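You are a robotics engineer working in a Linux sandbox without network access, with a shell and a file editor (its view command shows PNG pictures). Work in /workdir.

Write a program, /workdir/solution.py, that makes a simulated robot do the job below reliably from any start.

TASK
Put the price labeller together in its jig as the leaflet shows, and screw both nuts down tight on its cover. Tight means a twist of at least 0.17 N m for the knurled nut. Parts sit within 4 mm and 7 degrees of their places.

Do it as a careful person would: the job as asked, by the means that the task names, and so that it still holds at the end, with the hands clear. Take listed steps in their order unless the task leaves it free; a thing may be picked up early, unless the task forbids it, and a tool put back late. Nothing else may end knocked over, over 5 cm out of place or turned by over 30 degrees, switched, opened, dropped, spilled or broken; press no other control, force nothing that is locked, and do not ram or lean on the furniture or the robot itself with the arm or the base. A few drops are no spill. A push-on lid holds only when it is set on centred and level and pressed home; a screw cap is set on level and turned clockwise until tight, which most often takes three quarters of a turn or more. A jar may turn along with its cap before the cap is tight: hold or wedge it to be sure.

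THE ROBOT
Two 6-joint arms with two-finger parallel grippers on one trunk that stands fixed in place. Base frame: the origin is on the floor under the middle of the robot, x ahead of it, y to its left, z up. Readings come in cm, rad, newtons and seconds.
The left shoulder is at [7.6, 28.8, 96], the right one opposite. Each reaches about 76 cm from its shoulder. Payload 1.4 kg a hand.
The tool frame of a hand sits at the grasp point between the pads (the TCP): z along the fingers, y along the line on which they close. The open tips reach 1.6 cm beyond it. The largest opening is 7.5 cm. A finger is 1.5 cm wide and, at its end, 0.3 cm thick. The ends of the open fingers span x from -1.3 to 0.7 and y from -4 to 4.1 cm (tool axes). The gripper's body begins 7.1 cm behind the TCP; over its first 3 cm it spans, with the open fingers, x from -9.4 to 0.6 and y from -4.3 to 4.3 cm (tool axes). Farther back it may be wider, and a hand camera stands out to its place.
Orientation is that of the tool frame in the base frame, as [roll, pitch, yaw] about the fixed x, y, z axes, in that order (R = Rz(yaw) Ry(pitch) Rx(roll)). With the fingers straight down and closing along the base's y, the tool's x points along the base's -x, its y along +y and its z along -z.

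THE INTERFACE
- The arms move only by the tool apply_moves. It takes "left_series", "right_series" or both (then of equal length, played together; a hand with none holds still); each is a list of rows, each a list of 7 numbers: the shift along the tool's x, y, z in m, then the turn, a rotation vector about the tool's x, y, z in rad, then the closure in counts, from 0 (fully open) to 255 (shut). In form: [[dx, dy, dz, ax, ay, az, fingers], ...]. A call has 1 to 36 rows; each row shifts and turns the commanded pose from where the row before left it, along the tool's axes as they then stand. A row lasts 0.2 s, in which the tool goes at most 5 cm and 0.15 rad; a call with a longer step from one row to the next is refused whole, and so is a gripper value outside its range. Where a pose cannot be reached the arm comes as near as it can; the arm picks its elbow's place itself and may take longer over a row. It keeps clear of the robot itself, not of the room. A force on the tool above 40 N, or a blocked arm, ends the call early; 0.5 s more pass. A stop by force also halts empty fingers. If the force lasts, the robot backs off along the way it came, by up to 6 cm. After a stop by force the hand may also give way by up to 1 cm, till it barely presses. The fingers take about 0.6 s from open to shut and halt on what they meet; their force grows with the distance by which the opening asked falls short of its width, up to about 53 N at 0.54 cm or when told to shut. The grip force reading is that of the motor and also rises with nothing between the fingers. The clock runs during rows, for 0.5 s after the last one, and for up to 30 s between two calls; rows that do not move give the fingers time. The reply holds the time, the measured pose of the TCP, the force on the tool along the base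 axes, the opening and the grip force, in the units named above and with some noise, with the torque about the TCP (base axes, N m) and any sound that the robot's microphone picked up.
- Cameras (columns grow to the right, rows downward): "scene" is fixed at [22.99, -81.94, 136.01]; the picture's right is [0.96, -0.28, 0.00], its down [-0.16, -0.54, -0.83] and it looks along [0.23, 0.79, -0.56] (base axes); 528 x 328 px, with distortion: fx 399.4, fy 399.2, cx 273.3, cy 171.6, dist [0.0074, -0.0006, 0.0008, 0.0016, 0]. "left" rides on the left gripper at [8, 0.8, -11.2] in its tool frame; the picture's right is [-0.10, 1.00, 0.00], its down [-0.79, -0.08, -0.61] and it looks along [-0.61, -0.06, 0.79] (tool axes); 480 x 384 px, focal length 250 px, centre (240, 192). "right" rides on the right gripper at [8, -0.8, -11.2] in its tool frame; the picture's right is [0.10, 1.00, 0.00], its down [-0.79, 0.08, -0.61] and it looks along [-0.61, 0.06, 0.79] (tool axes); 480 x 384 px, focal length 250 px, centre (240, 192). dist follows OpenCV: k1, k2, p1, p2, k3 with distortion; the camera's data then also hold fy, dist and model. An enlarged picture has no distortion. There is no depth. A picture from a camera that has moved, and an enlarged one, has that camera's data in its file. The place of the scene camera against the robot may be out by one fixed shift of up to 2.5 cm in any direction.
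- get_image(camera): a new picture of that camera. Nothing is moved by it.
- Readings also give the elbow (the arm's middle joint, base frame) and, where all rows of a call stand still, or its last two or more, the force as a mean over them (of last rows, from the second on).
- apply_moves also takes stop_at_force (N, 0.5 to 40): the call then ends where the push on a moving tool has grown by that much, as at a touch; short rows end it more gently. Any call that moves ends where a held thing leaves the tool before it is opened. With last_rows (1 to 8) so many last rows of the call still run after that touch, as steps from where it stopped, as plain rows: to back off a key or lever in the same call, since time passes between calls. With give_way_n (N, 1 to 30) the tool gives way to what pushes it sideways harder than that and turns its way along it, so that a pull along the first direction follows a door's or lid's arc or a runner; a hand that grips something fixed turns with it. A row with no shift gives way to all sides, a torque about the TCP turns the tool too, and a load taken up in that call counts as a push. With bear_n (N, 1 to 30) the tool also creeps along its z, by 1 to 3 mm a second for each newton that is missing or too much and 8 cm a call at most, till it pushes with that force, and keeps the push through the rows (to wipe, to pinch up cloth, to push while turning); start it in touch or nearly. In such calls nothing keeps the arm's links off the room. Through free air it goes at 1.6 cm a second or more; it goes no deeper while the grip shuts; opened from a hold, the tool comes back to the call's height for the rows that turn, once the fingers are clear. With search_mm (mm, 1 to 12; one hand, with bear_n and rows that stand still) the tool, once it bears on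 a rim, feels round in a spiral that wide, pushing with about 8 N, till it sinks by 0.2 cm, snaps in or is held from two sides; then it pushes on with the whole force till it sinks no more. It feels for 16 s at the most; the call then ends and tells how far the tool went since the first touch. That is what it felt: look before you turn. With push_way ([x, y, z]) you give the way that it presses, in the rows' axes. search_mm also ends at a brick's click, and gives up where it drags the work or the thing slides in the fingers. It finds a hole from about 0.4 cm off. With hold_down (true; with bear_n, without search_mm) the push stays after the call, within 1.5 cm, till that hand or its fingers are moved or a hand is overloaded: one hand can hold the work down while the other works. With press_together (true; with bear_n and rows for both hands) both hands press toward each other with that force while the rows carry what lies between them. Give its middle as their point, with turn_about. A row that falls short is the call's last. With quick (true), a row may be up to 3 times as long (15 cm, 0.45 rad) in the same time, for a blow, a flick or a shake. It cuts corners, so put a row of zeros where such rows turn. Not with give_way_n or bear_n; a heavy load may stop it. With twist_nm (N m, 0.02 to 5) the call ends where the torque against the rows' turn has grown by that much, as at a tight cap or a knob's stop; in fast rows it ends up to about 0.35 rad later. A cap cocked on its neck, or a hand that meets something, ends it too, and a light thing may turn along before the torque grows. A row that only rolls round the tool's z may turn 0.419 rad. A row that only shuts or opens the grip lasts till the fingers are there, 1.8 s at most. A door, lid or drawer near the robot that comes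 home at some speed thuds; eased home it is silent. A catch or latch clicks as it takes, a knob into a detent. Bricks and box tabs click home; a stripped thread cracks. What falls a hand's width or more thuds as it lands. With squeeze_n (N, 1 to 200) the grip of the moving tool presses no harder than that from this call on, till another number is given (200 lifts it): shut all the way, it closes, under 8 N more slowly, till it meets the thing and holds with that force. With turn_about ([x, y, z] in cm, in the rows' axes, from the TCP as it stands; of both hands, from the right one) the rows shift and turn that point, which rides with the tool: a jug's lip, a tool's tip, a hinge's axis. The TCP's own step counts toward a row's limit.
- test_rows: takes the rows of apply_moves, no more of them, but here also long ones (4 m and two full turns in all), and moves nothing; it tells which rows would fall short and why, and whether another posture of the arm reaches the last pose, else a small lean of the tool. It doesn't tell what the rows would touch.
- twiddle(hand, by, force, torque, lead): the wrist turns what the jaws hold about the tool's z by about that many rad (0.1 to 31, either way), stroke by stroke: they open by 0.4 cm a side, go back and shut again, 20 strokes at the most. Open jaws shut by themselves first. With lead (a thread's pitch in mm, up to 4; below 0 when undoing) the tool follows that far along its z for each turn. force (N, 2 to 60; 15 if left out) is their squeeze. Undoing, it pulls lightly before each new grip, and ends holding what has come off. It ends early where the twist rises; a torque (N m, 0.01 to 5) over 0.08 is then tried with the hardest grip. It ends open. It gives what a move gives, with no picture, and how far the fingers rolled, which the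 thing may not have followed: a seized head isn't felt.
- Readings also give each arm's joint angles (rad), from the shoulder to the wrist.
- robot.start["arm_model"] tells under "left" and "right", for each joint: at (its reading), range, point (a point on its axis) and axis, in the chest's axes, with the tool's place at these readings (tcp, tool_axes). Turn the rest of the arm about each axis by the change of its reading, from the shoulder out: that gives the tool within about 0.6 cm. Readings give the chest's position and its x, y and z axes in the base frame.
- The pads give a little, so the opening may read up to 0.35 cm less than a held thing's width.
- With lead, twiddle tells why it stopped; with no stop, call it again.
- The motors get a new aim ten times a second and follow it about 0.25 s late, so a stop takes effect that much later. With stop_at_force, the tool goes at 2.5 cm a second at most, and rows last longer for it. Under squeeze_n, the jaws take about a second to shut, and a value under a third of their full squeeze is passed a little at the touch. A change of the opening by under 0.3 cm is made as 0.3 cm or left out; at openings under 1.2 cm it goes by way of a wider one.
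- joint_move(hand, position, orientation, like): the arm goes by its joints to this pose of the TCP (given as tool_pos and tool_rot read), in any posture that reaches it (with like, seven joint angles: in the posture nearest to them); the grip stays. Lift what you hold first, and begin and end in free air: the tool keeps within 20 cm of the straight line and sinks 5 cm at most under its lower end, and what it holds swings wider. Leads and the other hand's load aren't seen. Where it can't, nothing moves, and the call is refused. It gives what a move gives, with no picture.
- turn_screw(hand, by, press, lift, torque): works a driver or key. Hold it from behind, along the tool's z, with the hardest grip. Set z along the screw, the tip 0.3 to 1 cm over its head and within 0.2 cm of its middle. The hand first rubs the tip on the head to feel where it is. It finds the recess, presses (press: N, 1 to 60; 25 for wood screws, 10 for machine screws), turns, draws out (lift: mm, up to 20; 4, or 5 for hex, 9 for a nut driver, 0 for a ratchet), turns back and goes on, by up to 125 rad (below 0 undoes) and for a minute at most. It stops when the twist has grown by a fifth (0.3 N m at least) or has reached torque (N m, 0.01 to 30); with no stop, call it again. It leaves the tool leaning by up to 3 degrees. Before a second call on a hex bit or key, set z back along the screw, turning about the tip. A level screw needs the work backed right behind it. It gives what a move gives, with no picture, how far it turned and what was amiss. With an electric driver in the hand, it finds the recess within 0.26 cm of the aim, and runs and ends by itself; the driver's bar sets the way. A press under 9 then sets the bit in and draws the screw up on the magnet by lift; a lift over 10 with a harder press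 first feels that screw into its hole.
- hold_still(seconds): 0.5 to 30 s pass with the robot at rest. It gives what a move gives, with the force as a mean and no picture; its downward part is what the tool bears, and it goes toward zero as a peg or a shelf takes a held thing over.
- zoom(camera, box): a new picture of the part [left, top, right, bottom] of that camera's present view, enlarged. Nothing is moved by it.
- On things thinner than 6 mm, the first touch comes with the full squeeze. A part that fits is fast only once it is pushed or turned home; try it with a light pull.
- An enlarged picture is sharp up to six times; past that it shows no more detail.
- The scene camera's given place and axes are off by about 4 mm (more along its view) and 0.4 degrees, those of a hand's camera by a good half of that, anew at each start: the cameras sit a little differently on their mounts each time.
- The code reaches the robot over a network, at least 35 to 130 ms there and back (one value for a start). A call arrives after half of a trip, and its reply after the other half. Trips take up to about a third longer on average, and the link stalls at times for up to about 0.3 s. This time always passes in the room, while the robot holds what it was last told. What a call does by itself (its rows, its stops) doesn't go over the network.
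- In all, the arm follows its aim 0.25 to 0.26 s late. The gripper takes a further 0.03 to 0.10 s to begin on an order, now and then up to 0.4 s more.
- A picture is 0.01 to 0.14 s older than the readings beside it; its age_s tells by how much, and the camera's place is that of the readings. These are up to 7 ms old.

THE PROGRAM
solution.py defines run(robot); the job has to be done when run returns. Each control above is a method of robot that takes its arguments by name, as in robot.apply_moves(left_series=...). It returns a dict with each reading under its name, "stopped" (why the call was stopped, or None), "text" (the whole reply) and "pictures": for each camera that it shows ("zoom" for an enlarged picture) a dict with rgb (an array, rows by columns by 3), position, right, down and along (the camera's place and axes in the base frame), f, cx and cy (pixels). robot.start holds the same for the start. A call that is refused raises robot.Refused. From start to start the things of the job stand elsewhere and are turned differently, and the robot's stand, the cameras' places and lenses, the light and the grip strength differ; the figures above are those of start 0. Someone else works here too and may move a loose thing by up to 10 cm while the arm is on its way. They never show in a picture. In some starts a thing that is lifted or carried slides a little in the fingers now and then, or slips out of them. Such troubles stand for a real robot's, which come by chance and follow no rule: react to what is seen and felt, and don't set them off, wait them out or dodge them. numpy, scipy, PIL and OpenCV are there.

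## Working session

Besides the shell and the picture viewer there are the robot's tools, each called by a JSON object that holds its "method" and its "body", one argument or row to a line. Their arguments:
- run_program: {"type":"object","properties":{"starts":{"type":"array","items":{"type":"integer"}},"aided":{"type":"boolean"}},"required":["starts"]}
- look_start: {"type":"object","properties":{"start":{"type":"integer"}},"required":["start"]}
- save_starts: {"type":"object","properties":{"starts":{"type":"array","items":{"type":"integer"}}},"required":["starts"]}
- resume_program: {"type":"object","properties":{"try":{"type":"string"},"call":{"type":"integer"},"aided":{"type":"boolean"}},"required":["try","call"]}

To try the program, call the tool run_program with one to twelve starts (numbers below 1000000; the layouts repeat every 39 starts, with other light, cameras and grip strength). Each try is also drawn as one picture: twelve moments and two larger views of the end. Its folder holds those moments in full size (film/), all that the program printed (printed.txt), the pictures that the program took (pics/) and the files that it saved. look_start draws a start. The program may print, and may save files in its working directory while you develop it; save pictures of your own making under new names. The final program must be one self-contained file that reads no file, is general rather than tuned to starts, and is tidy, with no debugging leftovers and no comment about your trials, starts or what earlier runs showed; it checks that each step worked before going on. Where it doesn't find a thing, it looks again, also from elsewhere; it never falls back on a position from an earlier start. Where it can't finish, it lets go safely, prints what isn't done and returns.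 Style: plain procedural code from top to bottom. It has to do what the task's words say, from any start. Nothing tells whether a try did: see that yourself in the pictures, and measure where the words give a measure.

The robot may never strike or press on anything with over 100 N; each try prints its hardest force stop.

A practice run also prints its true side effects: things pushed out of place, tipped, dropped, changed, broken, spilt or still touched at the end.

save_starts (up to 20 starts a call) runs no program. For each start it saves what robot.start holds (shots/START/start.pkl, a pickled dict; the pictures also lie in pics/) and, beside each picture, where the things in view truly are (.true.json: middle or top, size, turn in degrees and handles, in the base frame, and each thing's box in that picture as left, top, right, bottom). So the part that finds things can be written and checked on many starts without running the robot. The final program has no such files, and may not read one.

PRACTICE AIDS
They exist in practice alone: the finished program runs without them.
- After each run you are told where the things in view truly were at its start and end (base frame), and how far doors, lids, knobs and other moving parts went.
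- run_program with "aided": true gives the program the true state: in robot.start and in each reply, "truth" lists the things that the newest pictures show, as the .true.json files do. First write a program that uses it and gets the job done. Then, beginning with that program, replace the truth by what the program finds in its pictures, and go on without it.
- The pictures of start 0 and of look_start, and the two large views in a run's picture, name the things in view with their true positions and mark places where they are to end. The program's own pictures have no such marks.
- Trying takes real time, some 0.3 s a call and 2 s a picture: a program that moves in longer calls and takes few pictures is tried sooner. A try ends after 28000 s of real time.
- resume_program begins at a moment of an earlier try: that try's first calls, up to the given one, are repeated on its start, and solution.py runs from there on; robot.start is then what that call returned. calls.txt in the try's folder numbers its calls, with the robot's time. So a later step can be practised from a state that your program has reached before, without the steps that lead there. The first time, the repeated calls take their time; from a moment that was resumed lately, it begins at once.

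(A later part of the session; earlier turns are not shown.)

```bash
cd /workdir; cat src/d_arm.py src/e_jig.py
```

```text
# ---------------------------------------------------------------- the arms

SHOULDER, UPPER_ARM, FOREARM, WRIST_DROP = 2.0, 26.4, (24.5, 6.0), 7.4
WRIST_TO_TCP = np.array([4.4, 0.0, 16.63])
FINGERS_DOWN = np.diag([-1.0, 1.0, -1.0])
FRICTION = np.array([0.0025, 0.006, 0.006, 0.005, 0.004, 0.004])

# Errors of the readings: joint zeros (6), sag (4), place of the arm (3), its lean (2), camera on its mount (6).
USUAL_ERRORS = np.r_[np.zeros(6), 0.01, 0.004, 0.016, 0.008, np.zeros(11)]
ERROR_SPREAD = np.r_[[0.012] * 3, [0.06] * 3, [0.006] * 4, [1.2] * 3, [0.008] * 2, [0.2] * 3, [0.004] * 3]


def hand_turn(yaw, pitch):
    """Fingers closing level, seen from the camera's side toward the yaw, leaning away from it by the pitch."""
    return turn((0, 0, yaw)) @ turn((0, -pitch, 0)) @ FINGERS_DOWN


def chain(arm, angles):
    """Tool pose for the angles swing, shoulder, elbow, wrist, side and roll."""
    swing, shoulder, elbow, wrist, side, roll = angles
    fore = shoulder + elbow - np.pi / 2
    hand = fore + wrist - np.pi / 2
    out = (SHOULDER + UPPER_ARM * np.sin(shoulder) + FOREARM[0] * np.cos(fore) + FOREARM[1] * np.sin(fore)
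           - WRIST_DROP * np.sin(hand))
    high = (UPPER_ARM * np.cos(shoulder) - FOREARM[0] * np.sin(fore) + FOREARM[1] * np.cos(fore)
            - WRIST_DROP * np.cos(hand))
    rotation = turn((0, 0, swing)) @ turn((0, hand, 0)) @ turn((side, 0, 0)) @ turn((0, 0, roll)) @ FINGERS_DOWN
    return frame(arm["base"] + (out * np.cos(swing), out * np.sin(swing), high) + rotation @ WRIST_TO_TCP, rotation)


def unchain(arm, pose):
    """Angles for a tool pose; the elbow's is negative where the arm is too short."""
    x, y, z = pose[:3, 3] - pose[:3, :3] @ WRIST_TO_TCP - arm["base"]
    swing = np.arctan2(y, x)
    rest = turn((0, 0, -swing)) @ pose[:3, :3] @ FINGERS_DOWN
    hand, side, roll = np.arctan2(rest[0, 2], rest[2, 2]), -np.arcsin(rest[1, 2]), np.arctan2(rest[1, 0], rest[1, 1])
    out, high = np.hypot(x, y) - SHOULDER + WRIST_DROP * np.sin(hand), z + WRIST_DROP * np.cos(hand)
    fore = np.hypot(*FOREARM)
    cosine = (out ** 2 + high ** 2 - UPPER_ARM ** 2 - fore ** 2) / (2 * UPPER_ARM * fore)
    bend = np.arccos(np.clip(cosine, -1, 1))
    shoulder = np.arctan2(out, high) - np.arctan2(fore * np.sin(bend), UPPER_ARM + fore * np.cos(bend))
    elbow = bend + np.arctan2(FOREARM[1], FOREARM[0])
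    return np.array([swing, shoulder, elbow if cosine < 1 else -cosine, hand + np.pi - shoulder - elbow, side, roll])


def joint_errors(errors, angles):
    _, shoulder, elbow, wrist, side, _ = angles
    fore = np.sin(shoulder + elbow)
    sag = np.array([(np.sin(shoulder) + fore) / 2, fore, np.sin(shoulder + elbow + wrist), -np.sin(side)])
    return errors[:6] + np.r_[0, errors[6:10] * sag, 0]


def stand(arm, errors):
    return nudged(np.eye(4), np.r_[errors[10:15], 0], arm["base"])


def true_tool(arm, angles, errors):
    return stand(arm, errors) @ chain(arm, angles + joint_errors(errors, angles)) @ frame(arm["pads"])


def true_mount(arm, errors):
    return frame(errors[15:18] - arm["pads"], turn(errors[18:21])) @ arm["mount"]


def angles_for(arm, pose):
    """The readings at which the tool truly has this pose."""
    angles = unchain(arm, arm["unstand"] @ pose @ frame(-arm["pads"]))
    return angles - joint_errors(arm["errors"], angles)


def slack(arm, angles):
    """How far the nearest joint is from where the arm stops being usable."""
    return min(np.min(angles - arm["low"]), np.min(arm["high"] - angles))


def reachable(arm, pose, spare=0.0):
    camera = carry(pose, arm["mount"][:3, 3]) - arm["base"]
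    wrist = carry(pose, -WRIST_TO_TCP) - arm["base"]
    return (min(np.hypot(*camera[:2]) + 3, np.hypot(*wrist[:2])) > 14
            and slack(arm, angles_for(arm, pose)) > spare)


def tool(arm):
    return true_tool(arm, arm["angles"], arm["errors"])


def camera_pose(picture):
    return frame(picture["position"], squared_up(np.c_[picture["right"], picture["down"], picture["along"]]))


def read_pose(reply, name):
    return frame(reply[name + "_tool_pos"], Rotation.from_euler("xyz", reply[name + "_tool_rot"]).as_matrix())


def new_arm(robot, name, things):
    model = robot.start["arm_model"][name]
    limits = np.array(model["range"])
    picture = robot.start["pictures"][name]
    arm = {
        "robot": robot, "things": things, "name": name, "side": 1 if name == "left" else -1,
        "base": np.r_[model["point"][0][:2], model["point"][1][2]] + robot.start["chest position"],
        "low": np.array([-1.6, limits[1, 0], 0.45, limits[4, 0], -1.3, limits[6, 0] + 0.05]),
        "high": np.array([1.6, limits[1, 1], limits[3, 1] - 0.1, limits[4, 1] - 0.03, 1.3, limits[6, 1] - 0.05]),
        "mount": inverse(read_pose(robot.start, name)) @ camera_pose(picture),
        "focal": picture["f"], "centre": np.array([picture["cx"], picture["cy"]], float),
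        "errors": USUAL_ERRORS.copy(), "unstand": np.eye(4), "pads": np.zeros(3), "sightings": [],
        "sense": np.ones(6), "trail": np.zeros(6), "approaches": 0, "in_step": False, "parked": False,
        "closure": 0, "load": None, "held": None,
    }
    take_readings(arm, robot.start)
    arm["command"], arm["goal"] = arm["angles"].copy(), tool(arm)
    return arm


def take_readings(arm, reply):
    name = arm["name"]
    arm["angles"] = unchain(arm, read_pose(reply, name))
    arm["width"] = reply[name + "_width"]
    arm["force"] = np.array(reply[name + "_contact_force"], float)
    arm["torque"] = np.array(reply[name + "_wrist_torque"], float)


def calibrate(arm, jig, anchored):
    """Fit the errors of the readings to the camera poses that the case gave away. Gives the jig's pose."""
    def residuals(values):
        errors, place = USUAL_ERRORS + values[3:] * ERROR_SPREAD, jig @ flat(*values[:2], 0, values[2])
        mount = true_mount(arm, errors)
        misses = np.array([difference(true_tool(arm, angles, errors) @ mount, place @ camera)
                           for angles, camera in arm["sightings"]]) / np.repeat([0.07, 0.002], 3)
        misses /= (1 + np.mean(misses ** 2, 1, keepdims=True) / 9) ** 0.25
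        return np.r_[misses.ravel(), values[3:], values[:3] * (1e5 if anchored else 0.1)]

    values = least_squares(residuals, np.r_[0, 0, 0, (arm["errors"] - USUAL_ERRORS) / ERROR_SPREAD], max_nfev=15).x
    arm["errors"] = USUAL_ERRORS + values[3:] * ERROR_SPREAD
    arm["unstand"] = inverse(stand(arm, arm["errors"]))
    return jig if anchored else jig @ flat(*values[:2], 0, values[2])


def play(arm, path, rest=1, **options):
    """Command the joints through a path of angles, one row each. Tells why the call was stopped, if it was."""
    rows, pose = [], chain(arm, arm["command"])
    for angles in path:
        step = inverse(pose) @ chain(arm, angles)
        pose = pose @ step
        rows.append([*map(float, step[:3, 3] / 100), *map(float, turn_vector(step[:3, :3])), arm["closure"]])
    rows += [[0.0] * 6 + [arm["closure"]]] * rest
    for first in range(0, len(rows), 36):
        reply = arm["robot"].apply_moves(**{arm["name"] + "_series": rows[first:first + 36]}, **options)
        take_readings(arm, reply)
        if reply["stopped"]:
            arm.update(command=arm["angles"].copy(), goal=tool(arm), in_step=False)
            return reply["stopped"]
    if len(path):
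        arm["command"] = np.array(path[-1])
    return None


def resume_command(arm):
    """In free air, give the arm a command that is known, after a stop has changed it."""
    pose = chain(arm, arm["angles"])
    swing, shoulder, elbow, wrist, side, roll = arm["angles"]
    like = [-arm["side"] * swing, shoulder, 0, elbow, wrist, np.pi / 2 + arm["side"] * side, arm["side"] * roll]
    command = arm["angles"].copy()
    try:
        take_readings(arm, arm["robot"].joint_move(
            hand=arm["name"], position=pose[:3, 3].tolist(), like=[float(angle) for angle in like],
            orientation=Rotation.from_matrix(pose[:3, :3]).as_euler("xyz").tolist()))
    except arm["robot"].Refused:
        return
    arm["command"], arm["in_step"] = command, True


def paced(arm, corners, speed):
    """Rows along a path of angles, at up to this many cm a row, easing in and out."""
    poses = [chain(arm, angles) for angles in corners]
    steps = np.array([difference(after, before) for before, after in zip(poses, poses[1:])])
    cost = np.maximum(np.linalg.norm(steps[:, :3], axis=1) / speed,
                      np.linalg.norm(steps[:, 3:], axis=1) / min(0.13, 0.06 * speed))
    done = np.r_[0, np.cumsum(cost + 1e-6)]
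    if done[-1] < 1:
        return [corners[-1]]
    pace = np.r_[0.5, np.ones(int(np.ceil(done[-1])) - 1), 0.7, 0.3]
    marks = np.cumsum(pace) / pace.sum() * done[-1]
    return list(np.array([np.interp(marks, done, joint) for joint in np.transpose(corners)]).T)


def between(start, end, share):
    step = difference(end, start) * share
    return frame(start[:3, 3] + step[:3], turn(step[3:]) @ start[:3, :3])


def line(arm, start, goal):
    """Readings along the straight way between two poses."""
    count = 1 + int(np.linalg.norm(difference(goal, start) * np.repeat([1, 15], 3)))
    path = np.array([angles_for(arm, between(start, goal, share)) for share in np.arange(1, count + 1) / count])
    path[:, 2] = np.maximum(path[:, 2], 0.3)
    return path


def move(arm, goal, speed=1.5, **options):
    """Go straight on to the pose, with each joint commanded beyond it by as much as it trails."""
    corners, last = [], angles_for(arm, arm["goal"])
    for angles in line(arm, arm["goal"], goal):
        arm["sense"] = np.where(np.abs(angles - last) > 0.001, np.sign(angles - last), arm["sense"])
        lead = arm["sense"] * FRICTION + arm["trail"]
        corners += [angles + lead] if corners else [last + lead, angles + lead]
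        last = angles
    arm["goal"] = goal
    return play(arm, corners[:1] + paced(arm, corners, speed), **options)


def approach(arm, goal):
    """Come down on the pose so that every joint slides a known way, and learn how far each trails its command."""
    end, above = angles_for(arm, goal), shifted(goal, 0.6 * UP)
    back = angles_for(arm, above) - end
    arm["sense"] = np.where(np.abs(back) > 0.0005, -np.sign(back), arm["sense"])
    turning = end - arm["sense"] * (np.maximum(np.abs(back), 0.6 * FRICTION) + FRICTION) + arm["trail"]
    command = end + arm["sense"] * FRICTION + arm["trail"]
    path = paced(arm, [arm["command"], *(line(arm, arm["goal"], above)[:-1] + arm["trail"]), turning], 2.0)
    arm["goal"] = goal
    stopped = play(arm, path + [turning + share * (command - turning) for share in (0, 0.5, 0.85, 1)])
    if not stopped:
        arm["approaches"] += 1
        arm["trail"] = arm["trail"] + np.clip(end - arm["angles"], -0.03, 0.03) / min(arm["approaches"] + 0.15, 3)
    return stopped


def settle(arm, goal, within, tries):
    """Come down on the pose until the readings agree with it."""
    for _ in range(tries):
        if approach(arm, goal):
            return False
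        if np.linalg.norm(tool(arm)[:3, 3] - goal[:3, 3]) < within:
            return True
    return False


def room_for_hand(arm, pose):
    """The clearance of the hand and of what it holds."""
    things = others(arm["things"], arm["load"])
    gap = room(things, hand_shape(round(arm["width"], 1)), pose)
    return gap if arm["load"] is None else min(gap, room(things, arm["load"]["shape"], pose @ arm["held"]))


def arc(arm, start, end, inward, upward):
    """A path by the joints that sinks no lower than its ends, bent inward and upward by so much."""
    heights, path = (chain(arm, start)[2, 3], chain(arm, end)[2, 3]), []
    for share in np.linspace(0, 1, 25):
        angles, bend = start + share * (end - start), min(1.0, 4 * share, 4 - 4 * share)
        pose = chain(arm, angles)
        shift = (max(0.0, np.interp(share, (0, 1), heights) - pose[2, 3]) + bend * upward) * UP
        bent = unchain(arm, shifted(pose, shift - bend * inward * np.array([np.cos(angles[0]), np.sin(angles[0]), 0])))
        path.append(bent if slack(arm, bent) > 0 else angles)
    return path


def swing(arm, goal):
    """Go to the pose by the joints, round what stands in the way."""
    if not arm["in_step"]:
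        resume_command(arm)
    best = (-np.inf, None)
    for bend in ((0, 0), (2, 2), (6, 0), (6, 5), (-4, 2), (12, 3), (0, 8), (-6, 8), (12, 12)):
        path = arc(arm, arm["command"], angles_for(arm, goal), *bend)
        gaps = [room_for_hand(arm, true_tool(arm, angles, arm["errors"])) for angles in path]
        best = max(best, (min(gaps[1:-1]), path), key=lambda entry: entry[0])
        if best[0] >= min(0.8, gaps[0], gaps[-1]):
            break
    arm.update(goal=goal, trail=np.zeros(6), approaches=0)
    return play(arm, paced(arm, best[1], 4.0 if arm["load"] is None else 2.5))


def set_fingers(arm, opening, squeeze=200):
    arm["closure"] = int(np.clip(round(255 * (1 - opening / 7.5)), 0, 255))
    return play(arm, [], rest=3, squeeze_n=squeeze)


# ---------------------------------------------------------------- pictures

def eye_of(arm, pose=None):
    """The whole field of the hand's camera, now or at a tool pose."""
    pose = tool(arm) if pose is None else pose
    return {"pose": pose @ true_mount(arm, arm["errors"]), "f": arm["focal"], "centre": arm["centre"]}


def look(arm, at=None, margin=8):
    """A picture from the hand's camera, enlarged to the given points if there are any."""
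    view, size = eye_of(arm), 2 * arm["centre"]
    if at is None:
        picture = arm["robot"].get_image(camera=arm["name"])["pictures"][arm["name"]]
    else:
        pixels = np.clip(project(view, at), 0, size)
        part = size * np.clip(np.max((np.ptp(pixels, axis=0) + 2 * margin) / size), 1 / 6, 1)
        corner = np.clip((pixels.min(0) + pixels.max(0) - part) / 2, 0, size - part)
        box = [int(round(value)) for value in (*corner, *(corner + part))]
        picture = arm["robot"].zoom(camera=arm["name"], box=box)["pictures"]["zoom"]
    rgb = np.ascontiguousarray(picture["rgb"])
    view.update(rgb=rgb, smooth=cv2.GaussianBlur(rgb.astype(np.float32), (0, 0), 0.7), f=picture["f"],
                centre=np.array([picture["cx"], picture["cy"]], float),
                blockers=placed(hand_shape(round(arm["width"], 1))["solids"][:-1], tool(arm)))
    v, u = np.mgrid[4:rgb.shape[0]:8, 4:rgb.shape[1]:8]
    rays = np.c_[(np.c_[u.ravel(), v.ravel()] - view["centre"]) / view["f"], np.ones(u.size)]
    covered = hidden(carry(view["pose"], 25 * rays), view["pose"][:3, 3], view["blockers"], grow=0.25)
    view["free"] = cv2.resize((~covered).reshape(u.shape).astype(np.float32), rgb.shape[1::-1])
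    return view


# ---------------------------------------------------------------- finding the jig, and learning the arms' errors from it

def top_view(view, corner, size, height, per_cm):
    """The picture as seen from above on a level plane (rows along x), and which of it the camera sees."""
    x, y = np.meshgrid(*(start + (np.arange(int(span * per_cm)) + 0.5) / per_cm for start, span in zip(corner, size)),
                       indexing="ij")
    points = np.dstack([x, y, 0 * x + height])
    pixels = project(view, points)
    return sample(view["smooth"], pixels), in_picture(view, pixels, 1) & (sample(view["free"], pixels) > 0.99)


def is_orange(rgb):
    red, green, blue = np.moveaxis(rgb, -1, 0)
    return (red > 50) & (green < 0.68 * red) & (blue < 0.5 * red)


def filled(corners, pose, half, per_cm):
    """A square mask, half cm each way, of an outline at a pose."""
    mask = np.zeros((2 * int(half * per_cm) + 1,) * 2, np.float32)
    points = (corners @ pose[:2, :2].T + pose[:2, 3]) * per_cm + int(half * per_cm)
    return cv2.fillPoly(mask, [np.rint(points[:, ::-1] * 16).astype(np.int32)], 1, shift=4)


def guess_jig(view):
    """Where the picture shows the case's orange outline on a dark plate."""
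    corner, per_cm = np.array([10.0, -55.0]), 2
    rgb, seen = top_view(view, corner, (90, 110), TABLE + 2, per_cm)
    orange = (is_orange(rgb) & seen).astype(np.float32)
    dark = ((rgb.max(2) < 0.7 * np.median(rgb.max(2)[seen])) & seen).astype(np.float32) * (1 - orange)
    best = (0, None)
    for yaw in np.radians(np.arange(-180, 180, 8)):
        case = filled(OUTLINE, flat(0, 0, 0, yaw), 16, per_cm)
        plate = filled(rectangle(-7, 7, -14, 14), flat(0, 0, 0, yaw), 16, per_cm) - case
        match = (cv2.filter2D(orange, -1, case / case.sum()) * cv2.filter2D(dark, -1, plate / plate.sum()))
        at = np.unravel_index(match.argmax(), match.shape)
        best = max(best, (match[at], flat(*(corner + (np.array(at) + 0.5) / per_cm), TABLE, yaw)), key=lambda b: b[0])
    return best[1] if best[0] > 0.15 else None


def pose_facing(arm, target, yaw, pitch, distance, ahead=0.28):
    """The tool pose that has the target at this distance from the camera, in the free part of the picture."""
    rotation = hand_turn(yaw, pitch)
    seen = arm["mount"][:3, 3] * (1, 0, 1) + distance * np.array([-np.sin(ahead), 0, np.cos(ahead)])
    return frame(target - rotation @ seen, rotation)


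def bearing(arm, point):
    return np.arctan2(point[1] - arm["base"][1], point[0] - arm["base"][0])


def viewpoint(arm, target, distance, aside=0.0, pitch=0.0):
    """The reachable pose that comes nearest to facing the target in this way."""
    options = [(abs(more) + 0.6 * abs(less * aside) + abs(np.log(farther)), more, less, farther)
               for more in np.arange(0, 0.95, 0.07) for less in (0, 0.25, 0.5, 0.75, 1) for farther in (1, 1.15, 1.35, 0.87)]
    for _, more, less, farther in sorted(options):
        pose = pose_facing(arm, target, bearing(arm, target) + aside * (1 - less), pitch + more, distance * farther)
        if pose[2, 3] > TABLE + 8 and reachable(arm, pose, 0.08) and room_for_hand(arm, pose) > 0.9:
            return pose
    return None


def case_corners(jig):
    return carry(jig, [(x, y, z) for x, y in OUTLINE for z in (1, 5)])


def sight_case(arm, jig, doubt, shape=CASE):
    """Where the case is by this arm's reckoning, from a new picture. Doubt is the camera's error in rad."""
    view = look(arm, case_corners(jig), 8 + 250 * doubt)
    eye = view["pose"][:3, 3]
    distance = np.linalg.norm(eye - jig[:3, 3])
    for share in (1, 0.4, 2):
        spread = share * doubt * np.repeat([12, 1], 3)
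        pose, score, _ = fit_shape(shape, jig, [view], spread, 1.5 * share * doubt * distance, eye)
        pose, score, count = fit_shape(shape, pose, [view], np.repeat([0.4, 0.02], 3), 0.4)
        if score > 0.62 and count > 200:
            arm["sightings"].append((arm["angles"].copy(), inverse(pose) @ view["pose"]))
            return pose
    return None


def park(arm):
    swing(arm, frame(arm["base"] + (19, 13 * arm["side"], 4), hand_turn(0.5 * arm["side"], 0.1)))
    arm["parked"] = True


def find_jig(arm):
    """Look over the table until the case shows."""
    for x, y, aside in ((48, 0, 0.5), (48, -12, 0.0), (48, 12, 0.7), (58, 0, 0.3), (38, 0, 0.3)):
        swing(arm, viewpoint(arm, np.array([x, y * -arm["side"], TABLE]), 40, aside * arm["side"]))
        view = look(arm)
        guess = guess_jig(view)
        if guess is not None:
            pose = fit_shape(CASE, guess, [view], [1.5, 1.5, 1.5, 0.06, 0.06, 0.06], 2.0)[0]
            pose = sight_case(arm, pose, 0.02)
            if pose is not None:
                return flat(*pose[:2, 3], TABLE, heading(pose))
    return None


def learn_errors(arm, jig, anchored):
    """Look at the case from all round. Gives the jig's pose, or None if too few of the looks fitted."""
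    jig = calibrate(arm, jig, anchored)
    middle = carry(jig, (0, 0, 2))
    for distance, aside, pitch in ((32, 0.4, 0.1), (30, -0.3, 0), (27, -1.2, 0), (25, -1.7, -0.1), (36, -0.8, 0.5),
                                   (34, 0, 0.8), (34, 0.7, 0.55), (25, 1.5, 0), (24, 0.6, -0.1), (26, 0.1, 0.45)):
        pose = viewpoint(arm, middle, distance, aside * arm["side"], pitch)
        if pose is not None and not swing(arm, pose):
            if sight_case(arm, jig, 0.05 / len(arm["sightings"]) ** 0.8) is not None:
                jig = calibrate(arm, jig, anchored)
    return jig if len(arm["sightings"]) > 5 else None


def sight_fingers(arm):
    """Set the tool's frame on the fingertips as the camera sees them."""
    shape = fingertips_shape(arm["width"])
    view = dict(look(arm, carry(tool(arm), shape["points"])), blockers=[])
    pose, score, _ = fit_shape(shape, tool(arm), [view], [0.12, 0.12, 0.12, 1e-4, 1e-4, 1e-4], 0.3)
    if score > 0.6:
        arm["pads"] += (inverse(tool(arm)) @ pose)[:3, 3]
```

```bash
cd /workdir; cat src/f_find.py src/y_scene.py
```

```text
# ---------------------------------------------------------------- recognising the parts

def ramp(value, low, high):
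    return np.clip((value - low) / (high - low), 0, 1)


def coils(view, point):
    """How much each pixel looks like the close turns of the spring, if these are as far away as the point."""
    per_cm = view["f"] / np.linalg.norm(point - view["pose"][:3, 3])
    light = np.log(view["smooth"].mean(2) + 25)
    brush = cv2.getStructuringElement(cv2.MORPH_ELLIPSE, (2 * int(0.19 * per_cm) + 3,) * 2)
    stripes = cv2.morphologyEx(light, cv2.MORPH_CLOSE, brush) - cv2.morphologyEx(light, cv2.MORPH_OPEN, brush)
    stripes = cv2.morphologyEx(cv2.morphologyEx(stripes, cv2.MORPH_OPEN, brush), cv2.MORPH_CLOSE, brush)
    return cv2.GaussianBlur(ramp(stripes, 0.08, 0.3), (0, 0), 0.03 * per_cm)


def colours(view, point):
    """How much each pixel looks like each colour, against the picture's own greys."""
    if "colours" not in view:
        red, green, blue = np.moveaxis(np.log(view["smooth"] + 4), 2, 0)
        warm, cool, light = red - green, blue - green, np.log(view["smooth"].mean(2) + 4)
        greys = (np.abs(warm) < 0.35) & (np.abs(cool) < 0.35) & (view["free"] > 0.99)
        if greys.sum() > 500:
            warm, cool, light = (values - np.median(values[greys]) for values in (warm, cool, light))
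        neutral = ramp(np.maximum(np.abs(warm), np.abs(cool)), 0.35, 0.22)
        coil = coils(view, point)
        view["colours"] = {
            "blue": ramp(cool - warm, 0.35, 0.6) * ramp(warm, -0.05, -0.2),
            "purple": ramp(cool, 0.25, 0.45) * ramp(warm, 0.05, 0.2),
            "yellow": ramp(cool, -0.4, -0.6) * ramp(warm, 0.55, 0.42),
            "orange": ramp(warm, 0.3, 0.45) * ramp(cool, -0.2, -0.4),
            "brown": ramp(warm - cool, 0.1, 0.3), "pale": neutral * ramp(light, -0.15, 0.1),
            "dark": neutral * ramp(light, -0.3, -0.6), "grey": neutral * ramp(light, 0.05, -0.25),
            "coil": coil * neutral, "plain": 1 - coil}
    return view["colours"]


def plan_layers(view, middle, half, per_cm):
    """Edges (by direction) and colours as seen from above, at a few heights over the table."""
    layers = []
    for height in TABLE + 0.4 + 0.8 * np.arange(4):
        steps = (np.arange(2 * int(half * per_cm) + 1) - int(half * per_cm)) / per_cm
        x, y = np.meshgrid(middle[0] + steps, middle[1] + steps, indexing="ij")
        pixels = project(view, np.dstack([x, y, 0 * x + height]))
        soft = cv2.GaussianBlur(view["smooth"], (0, 0), 0.3 * view["f"] / per_cm / (view["pose"][2, 3] - TABLE))
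        seen = (in_picture(view, pixels, 3) & (sample(view["free"], pixels) > 0.99)).astype(np.float32)
        rgb = sample(soft, pixels)
        down, across = np.gradient(rgb, axis=(0, 1))
        change = np.array([np.linalg.norm(np.cos(angle) * down + np.sin(angle) * across, axis=2)
                           for angle in np.arange(8) * np.pi / 8], np.float32)
        change = np.maximum(change - 0.7 * np.roll(change, 4, axis=0), 0)
        edges = ndimage.grey_dilation(change / (change + 0.035 * rgb.max(2) + 1.5), size=(1, 2, 2)) * 0.6 \
            + 0.4 * change / (change + 0.035 * rgb.max(2) + 1.5)
        maps = {**dict(enumerate(edges)), **{name: sample(image, pixels) for name, image in colours(view, middle).items()}}
        layers.append({"height": height, "maps": {key: (image - 0.2) * seen + 0.2 for key, image in maps.items()}})
    return layers


def gathered(layers, eye, middle, points, keys, per_cm, reach):
    """The mean of the named maps at the points, for every shift of up to so many pixels."""
    total, size = 0.0, len(layers[0]["maps"][0])
    for point, key in zip(points, keys):
        layer = layers[int(np.clip(round((point[2] - layers[0]["height"]) / 0.8), 0, len(layers) - 1))]
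        on_layer = point + (point - eye) * (layer["height"] - point[2]) / (point[2] - eye[2])
        row, column = np.clip(np.rint((on_layer - middle)[:2] * per_cm).astype(int) + size // 2 - reach,
                              0, size - 2 * reach - 1)
        total = total + layer["maps"][key][row:row + 2 * reach + 1, column:column + 2 * reach + 1]
    return total / len(points)


def match(layers, view, shape, poses, middle, half, per_cm):
    """For each pose, the level shift that fits the picture best: (score, shifted pose), the best first."""
    eye, reach, found = view["pose"][:3, 3], int(half * per_cm), []
    for pose in poses:
        score = np.ones((2 * reach + 1,) * 2, np.float32)
        for name, points in shape["paint"].items():
            score *= gathered(layers, eye, middle, carry(pose, points), [name] * len(points), per_cm, reach) ** 0.7
        if score.max() < 0.4:
            continue
        if "rod" not in shape:
            own_eye = carry(inverse(pose), eye)
            points, tangents = outline(shape, own_eye)
            some = np.flatnonzero(~hidden(points, own_eye, shape["solids"]))
            some = some[np.linspace(0, len(some) - 1, min(len(some), 60)).astype(int)]
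            points = carry(pose, points[some])
            normals = np.cross(points - eye, tangents[some] @ pose[:3, :3].T)
            keys = np.rint(np.arctan2(normals[:, 1], normals[:, 0]) * 8 / np.pi).astype(int) % 8
            score *= gathered(layers, eye, middle, points, keys, per_cm, reach) / 0.7
        row, column = np.unravel_index(score.argmax(), score.shape)
        found.append((score.max(), shifted(pose, np.array([row - reach, column - reach, 0]) / per_cm)))
    return sorted(found, key=lambda entry: -entry[0])


def middle_of(kind, pose):
    points = SHAPES[kind]["points"]
    return carry(pose, (points.min(0) + points.max(0)) / 2)


def size_of(kind):
    return np.linalg.norm(np.ptp(SHAPES[kind]["points"], axis=0)[:2]) / 2


def resting_poses(kind, middle):
    """The ways in which the part may lie on this point."""
    ways = {"print head": [((0, 0, 0), 24)] + [(way, 12) for way in ((1.57, 0, 0), (-1.57, 0, 0), (0, 1.57, 0),
                                                                     (0, -1.57, 0), (0, 2.93, 0))],
            "lever": [((0, angle, 0), 72) for angle in (0, np.pi, 1.57, -1.57)],
            "cover": [((0, 0, 0), 120)], "spring": [((0, 0, 0), 24), ((0.3, 0, 0), 24)],
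            "nut": [((0, 0, 0), 1), ((0.7, 0, 0), 8), ((1.57, 0, 0), 12)]}
    poses = []
    for way, count in ways.get(kind, [((0, 0, 0), 1), ((1.57, 0, 0), 12)]):
        for yaw in np.arange(count) * 2 * np.pi / count:
            pose = flat(0, 0, 0, yaw) @ frame(rotation=turn(way))
            lowest = carry(pose, SHAPES[kind]["points"])[:, 2].min()
            poses.append(shifted(pose, np.r_[(middle - middle_of(kind, pose))[:2], middle[2] - lowest]))
    return poses


def guesses(view, kinds, middle, half, per_cm=5):
    """Rough poses of parts of these kinds within so far of the point: (score, kind, pose)."""
    layers = plan_layers(view, middle, half + max(map(size_of, kinds)) + 2, per_cm)
    return [(score, kind, pose) for kind in kinds
            for score, pose in match(layers, view, SHAPES[kind], resting_poses(kind, middle), middle, half, per_cm)]


def fit_part(kind, pose, views, spread, reach, blockers=(), axes=np.eye(3), pivot=None):
    """The part's pose in the views, and how well its edges bear it out."""
    shape, middle = SHAPES[kind], middle_of(kind, pose)
    if "rod" in shape:
        views = [dict(view, smooth=np.dstack([colours(view, middle)["coil"] * 150] * 3)) for view in views]
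    pose, score, count = fit_shape(shape, pose, views, spread, reach, middle if pivot is None else pivot, blockers, axes)
    return pose, score * (count > 12)


def coloured(kind, pose, views, blockers):
    """How well the colours in the views bear out the part at this pose."""
    score = 1.0
    for name, points in SHAPES[kind]["paint"].items():
        points, shares = carry(pose, points), []
        for view in views:
            pixels = project(view, points)
            shown = in_picture(view, pixels) & ~hidden(points, view["pose"][:3, 3], view["blockers"] + list(blockers), 0.1)
            shares += list(sample(colours(view, middle_of(kind, pose))[name], pixels[None])[0][shown])
        score *= min(1.0, 2 * np.mean(shares)) if shares else 1.0
    return score


def coil_profiles(view, poses, count):
    """Changes of brightness along the spring's near side, for each pose: by line, turn and place in the turn."""
    eye = carry(inverse(poses[len(poses) // 2]), view["pose"][:3, 3])
    angle, y = np.meshgrid(np.arctan2(eye[2] - 0.6, eye[0]) + np.linspace(-0.9, 0.9, 7),
                           (np.arange(6 * count) - 3 * count + 0.5) * COIL_PITCH / 6, indexing="ij")
    grid = np.c_[0.5 * np.cos(angle.ravel()), y.ravel(), 0.6 + 0.5 * np.sin(angle.ravel())]
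    light = sample(np.log(view["smooth"].mean(2) + 25), project(view, np.array([carry(pose, grid) for pose in poses])))
    light = light.reshape(len(poses), 7, -1)
    return (light - ndimage.uniform_filter1d(light, 6, axis=2)).reshape(len(poses), 7, count, 6)


def along_coils(pose, views, turns):
    """The spring turned so that its coils repeat best and centred on them, and how regular they then are."""
    poses = [nudged(pose, np.r_[0, 0, 0, vector], middle_of("spring", pose)) for vector in turns]
    regular = np.mean([np.mean(profiles.mean(2) ** 2, (1, 2)) / (np.mean(profiles ** 2, (1, 2, 3)) + 1e-4)
                       for profiles in (coil_profiles(view, poses, 11) for view in views)], axis=0)
    pose, shifts = poses[regular.argmax()], []
    for view in views:
        profiles = coil_profiles(view, [pose], 17)[0]
        usual = profiles[:, 3:-3].mean(1, keepdims=True)
        alike = np.clip(profiles * usual, -usual ** 2, usual ** 2) - 0.4 * usual ** 2
        sums = np.convolve(alike.sum(0).ravel(), np.ones(6 * 13), "valid")
        shifts.append((sums.argmax() - len(sums) // 2) * COIL_PITCH / 6)
    return pose @ flat(0, np.mean(shifts), 0), regular.max()


def unlike(kind, pose, other):
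    """Distance and angle between two poses of a part, but for what its symmetry hides."""
    distance = np.linalg.norm(middle_of(kind, pose) - middle_of(kind, other))
    if kind in ROUND or kind == "spring":
        axis = 1 if kind == "spring" else 2
        return distance, np.arccos(min(1.0, abs(pose[:3, axis] @ other[:3, axis])))
    return distance, np.linalg.norm(difference(pose, other)[3:])


def spun(kind, vector):
    """A turn of a part about its middle, in its own frame."""
    return nudged(np.eye(4), np.r_[0, 0, 0, vector], middle_of(kind, np.eye(4)))


def upright(kind, pose):
    """Of the poses that a part's symmetry makes alike, the most upright one."""
    if kind == "spring":
        return pose @ spun(kind, (0, np.arctan2(pose[2, 0], pose[2, 2]), 0))
    if kind in ROUND:
        pose = pose @ spun(kind, (np.pi * (pose[2, 2] < 0), 0, 0))
        return pose @ spun(kind, (0, 0, np.arctan2(pose[2, 1], pose[2, 0])))
    return pose


def identify(kind, rough, views, blockers):
    """The best pose of the part near a rough one in views from two sides. Gives score and pose."""
    foot = np.r_[middle_of(kind, rough)[:2], carry(rough, SHAPES[kind]["points"])[:, 2].min()]
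    found = [entry for view in views for entry in guesses(view, [kind], foot, 2.5, 8 if size_of(kind) < 5 else 4)]
    starts = [rough]
    for _, _, pose in sorted(found, key=lambda entry: -entry[0]):
        if len(starts) < 6 and all(np.any(np.array(unlike(kind, pose, other)) > (0.5, 0.28)) for other in starts):
            starts.append(pose)
    tilt = min(0.15, 0.7 / size_of(kind))
    best = max([refine(kind, pose, views, tilt, blockers) for pose in starts], key=lambda entry: entry[0])
    if kind == "lever":
        along = unit(np.array([0.1, 1, 0]))
        alike = [best[1] @ spun(kind, np.pi * ends * UP) @ spun(kind, roll * along) for ends in (0, 1) for roll in (0, np.pi)]
        best = max([best] + [refine(kind, pose, views, tilt, blockers) for pose in alike], key=lambda entry: entry[0])
    return best


def refine(kind, pose, views, tilt, blockers):
    """Fit a rough pose to views whose places disagree a little, and meet the lines of sight. Gives score and pose."""
    pose, score = fit_part(kind, pose, views, [0.3, 0.3, 0.4, tilt, tilt, tilt], 0.7, blockers)
    for reach in (0.45, 0.2):
        middle, weights, pulls, agreed = middle_of(kind, pose), np.zeros((3, 3)), np.zeros(3), []
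        for view in views:
            sight = unit(middle - view["pose"][:3, 3])
            weight = np.eye(3) - 0.9 * np.outer(sight, sight)
            single = fit_part(kind, pose, [view], [0.08, 0.2, 0.2, tilt / 8, tilt / 8, tilt / 8], reach, blockers,
                              np.linalg.eigh(weight)[1])[0]
            shift = middle_of(kind, single) - middle
            weights, pulls = weights + weight, pulls + weight @ shift
            agreed.append(dict(view, pose=shifted(view["pose"], -shift)))
        pose = fit_part(kind, pose, agreed, [0.05, 0.05, 0.05, tilt, tilt, tilt], reach, blockers)[0]
        pose = shifted(pose, np.linalg.solve(weights, pulls))
    if kind == "spring":
        turns = [pose[:3, :3] @ (up, 0, aside) for up in np.arange(-0.45, 0.46, 0.03) for aside in np.arange(-0.24, 0.25, 0.03)]
        pose, regular = along_coils(pose, views, turns)
        return min(1.0, 1.5 * regular) * min(1.0, 1.6 * score), upright(kind, pose)
    score = np.mean([fit_part(kind, pose, [view], np.repeat([0.2, tilt / 4], 3), 0.4, blockers)[1] for view in views])
    pose = upright(kind, pose)
    return score * coloured(kind, pose, views, blockers) * (1 - 0.04 * lean(pose)), pose


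def rested(things, kind, pose):
    """The pose made level and set on the table or board, where it nearly is."""
    axis = np.argmax(np.abs(pose[2, :3]))
    skew = np.cross(pose[:3, axis] * np.sign(pose[2, axis]), UP)
    if np.linalg.norm(skew) < min(0.09, 0.25 / size_of(kind)):
        pose = nudged(pose, np.r_[0, 0, 0, skew], middle_of(kind, pose))
    points = carry(pose, SHAPES[kind]["points"])
    lowest = points[:, 2].min()
    drop = lowest - support(things, points[points[:, 2] < lowest + 0.1].mean(0))
    return shifted(pose, -drop * UP) if abs(drop) < 0.6 else pose


# ---------------------------------------------------------------- looking over the table

WINDOWS = ((6, 0), (3, 19), (20, 22), (20, 38), (3, 38), (-15, 38), (-15, 19), (-15, 0))


def around(point, half):
    return point + np.array([(x, y, z) for x in (-half, half) for y in (-half, half) for z in (-1, 1)])


def take_turn(scene, arm):
    """Get the other arm out of this one's way."""
    for other in scene["arms"]:
        if other is not arm and not other["parked"]:
            park(other)
    arm["parked"] = False
    return arm


def arm_near(scene, point):
    """The arm on the point's side of the jig, with its fingers shut so that they hide little."""
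    arm = take_turn(scene, scene["arms"][int(point[1] < 0.5 * scene["jig"][1, 3])])
    if arm["closure"] < 255:
        set_fingers(arm, 0)
    return arm


def look_from(arm, target, distance, aside, pitch, half=None):
    """A picture of the surroundings of the target, or None if the arm finds no place for it."""
    pose = viewpoint(arm, target, distance, aside, pitch)
    if pose is None or swing(arm, pose):
        return None
    return look(arm, None if half is None else around(target, half))


def find_furniture(scene):
    """Add the leaflet's stand and the two boards to the things."""
    jig = scene["jig"]
    for aside in (0, 0.4, -0.4):
        view = look_from(arm_near(scene, carry(jig, (14, -20, 0))), carry(jig, (14, 0, 1)), 42, aside, -0.15)
        fits = [fit_shape(LEAFLET, jig @ flat(18, y, 0, yaw), [view], [1.5, 2, 0.1, 0.003, 0.003, 0.07], 3)
                for y in (-4, 0, 4) for yaw in (-0.17, 0, 0.17) if view is not None]
        pose, score, _ = max(fits, key=lambda fit: fit[1], default=(None, 0, 0))
        if score > 0.75:
            put(scene["leaflet"], pose)
            break
    for shape, side in zip(BOARDS[::-1], (-1, 1)):
        middle = carry(jig, (-3, 30 * side, 0))
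        for aside in (0, 0.4, -0.4):
            view = look_from(arm_near(scene, middle), middle, 42, aside, -0.15, 22)
            if view is not None:
                poses = [flat(*middle, yaw) for yaw in np.radians(np.arange(-16, 17, 2))]
                pose = match(plan_layers(view, middle, 28, 2), view, shape, poses, middle, 9, 2)[0][1]
                pose, score, _ = fit_shape(shape, pose, [view], [0.5, 0.5, 0.1, 0.004, 0.004, 0.03], 0.8)
                if score > 0.5:
                    scene["things"].append(new_thing("board", shape, flat(*pose[:2, 3], TABLE, heading(pose))))
                    break


def windows(scene):
    """Middles of patches that cover the table around the jig."""
    middles = [carry(scene["jig"], (x, y * side - 0.1 * side, 0.4)) for side in (1, -1) for x, y in WINDOWS]
    return [np.r_[max(middle[0], 30), middle[1:]] for middle in middles]


def scan(scene, middle, kinds, aside=0.0):
    """Note what looks like a part of these kinds in the patch around this point."""
    arm = arm_near(scene, middle)
    pose = viewpoint(arm, middle, 33, aside, -0.15)
    if pose is None or swing(arm, pose):
        return
    screens = [solid for thing in scene["things"] if thing["berth"] for solid in thing["solids"]]
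    for large in (False, True):
        wanted = [kind for kind in kinds if (size_of(kind) > 5) == large]
        if wanted:
            view = look(arm, around(middle, 22 if large else 11))
            scene["guesses"] += [
                guess for guess in guesses(view, wanted, middle, 12, 4 if large else 5)
                if guess[0] > 0.5 and not hidden(middle_of(*guess[1:])[None], view["pose"][:3, 3], screens, 0.3)[0]]


def on_jig(scene, point):
    return np.all(np.abs(carry(inverse(scene["jig"]), point)[:2]) < (7.2, 14.2))


def taken(scene, part, pose):
    """Whether another part or the jig explains what was seen at this pose."""
    middle = middle_of(part["kind"], pose)
    solids = [solid for other in others(scene["parts"], part) if other["found"] for solid in other["solids"]]
    return (on_jig(scene, middle) and not part["handled"]) or clearance(middle[None], solids) < 0.1


def blockers_of(scene, part):
    """What may hide some of this part."""
    near = [other for other in others(scene["parts"], part) if other["found"]] + [scene["case"]]
    return [solid for thing in near for solid in thing["solids"]]


def sight_jig(scene, arm, more=()):
    """Where the case is by this arm's reckoning in its present posture."""
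    blockers = [solid for part in scene["parts"] if part["found"] for solid in part["solids"]] + list(more)
    view = look(arm, case_corners(scene["jig"]))
    pose, score, count = fit_shape(CASE, scene["jig"], [view], np.repeat([0.15, 0.004], 3), 0.4, tool(arm)[:3, 3], blockers)
    return pose if score > 0.5 and count > 60 else scene["jig"]


def examine(scene, part, pose):
    """Look closely from two sides for the part near this pose. Tells whether it is there, and notes how it lies."""
    kind = part["kind"]
    middle, size = middle_of(kind, pose), size_of(kind)
    arm, views = arm_near(scene, middle), []
    for aside, pitch in ((0.7, 0), (-0.7, 0.35)):
        view = look_from(arm, middle, 21 if size < 8 else 32, aside, pitch, size + 1.5)
        if view is not None and on_jig(scene, middle):
            view["pose"] = scene["jig"] @ inverse(sight_jig(scene, arm)) @ view["pose"]
        views += [] if view is None else [view]
    score, pose = identify(kind, pose, views, blockers_of(scene, part)) if views else (0, None)
    if score < 0.6 or taken(scene, part, pose):
        return False
    note(scene, part, pose if on_jig(scene, middle) else rested(scene["things"], kind, pose))
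    return True


def note(scene, part, pose):
    """Enter where the part is, or that this is not known."""
    scene["things"][:] = others(scene["things"], part) + ([] if pose is None else [put(part, pose)])
    part["found"] = pose is not None


def confirm(scene, part, least):
    """Examine the guesses for this part that score at least so much, the best first, until one is borne out."""
    kind = part["kind"]
    for _ in range(4):
        likely = [guess for guess in scene["guesses"]
                  if guess[1] == kind and guess[0] > least and not taken(scene, part, guess[2])]
        if not likely:
            break
        pose = max(likely, key=lambda guess: guess[0])[2]
        scene["guesses"] = [guess for guess in scene["guesses"] if guess[1] != kind or unlike(kind, pose, guess[2])[0] > 2]
        if examine(scene, part, pose):
            return True
    return False


def search(scene, part, near):
    """Find a part that is not where it was, beginning around this point."""
    note(scene, part, None)
    scene["guesses"] = []
    near = np.r_[near[:2], TABLE + 0.4]
    for aside in (0.0, 0.6, -0.6):
        for middle in [near] + sorted(windows(scene), key=lambda middle: np.linalg.norm(middle - near)):
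            scan(scene, middle, [part["kind"]], aside)
            if confirm(scene, part, 0.75):
                return True
        if confirm(scene, part, 0.5):
            return True
    return False


def survey(scene):
    """Find the parts, those with telling colours first."""
    for middle in windows(scene):
        scan(scene, middle, list(SHAPES))
    for part in sorted(scene["parts"], key=lambda part: part["kind"] in ("print head", "lever", "spring")):
        confirm(scene, part, 0.5)

# ---------------------------------------------------------------- the job

SEATS = (("print head", flat(*POCKET, FLOOR - 0.02)), ("ink roller", flat(*ROLLER_PIN, FLOOR)),
         ("feed wheel", flat(*WHEEL_PIN, FLOOR)), ("lever", flat(*LEVER_PIN, FLOOR)), ("spring", flat(*CRADLE, 2.6)),
         ("label roll", flat(*HUB, FLOOR)), ("cover", flat(0, 0, RIM)), ("nut", flat(*STUDS[0], RIM + 1.245)),
         ("nut", flat(*STUDS[1], RIM + 1.245)))


def new_scene(robot):
    things = [new_thing("shelf", box_shape(0, 17, -46, 46, 83, 89.3), np.eye(4), 0.3)]
    parts = [{"kind": kind, "shape": SHAPES[kind], "berth": 0.0, "seat": seat, "found": False, "handled": False,
              "stops": 0} for kind, seat in SEATS]
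    return {"things": things, "arms": [new_arm(robot, name, things) for name in HANDS], "parts": parts, "guesses": []}


def furnish(scene, jig):
    """Enter the case, and keep the hands off the leaflet behind it and the goods on both sides of the table."""
    scene.update(jig=jig, case=new_thing("case", CASE, jig), leaflet=new_thing("leaflet", LEAFLET, jig @ flat(15, 0, 0), 0.6))
    scene["things"][1:] = [scene["case"], scene["leaflet"], new_thing("goods", box_shape(8, 40, 50, 80, 0, 21), jig, 0.5),
                           new_thing("goods", box_shape(6, 40, -80, -45, 0, 9), jig, 0.5)]


def get_bearings(scene):
    """Find the jig, and learn from it how each arm's readings err."""
    for arm in scene["arms"]:
        park(arm)
    for arm in scene["arms"]:
        own = find_jig(take_turn(scene, arm))
        if own is None:
            return False
        anchored = "jig" in scene
        furnish(scene, scene.get("jig", own))
        jig = learn_errors(arm, scene["jig"], anchored)
        if jig is None:
            return False
        furnish(scene, jig)
        park(arm)
        sight_fingers(arm)
    return True
```

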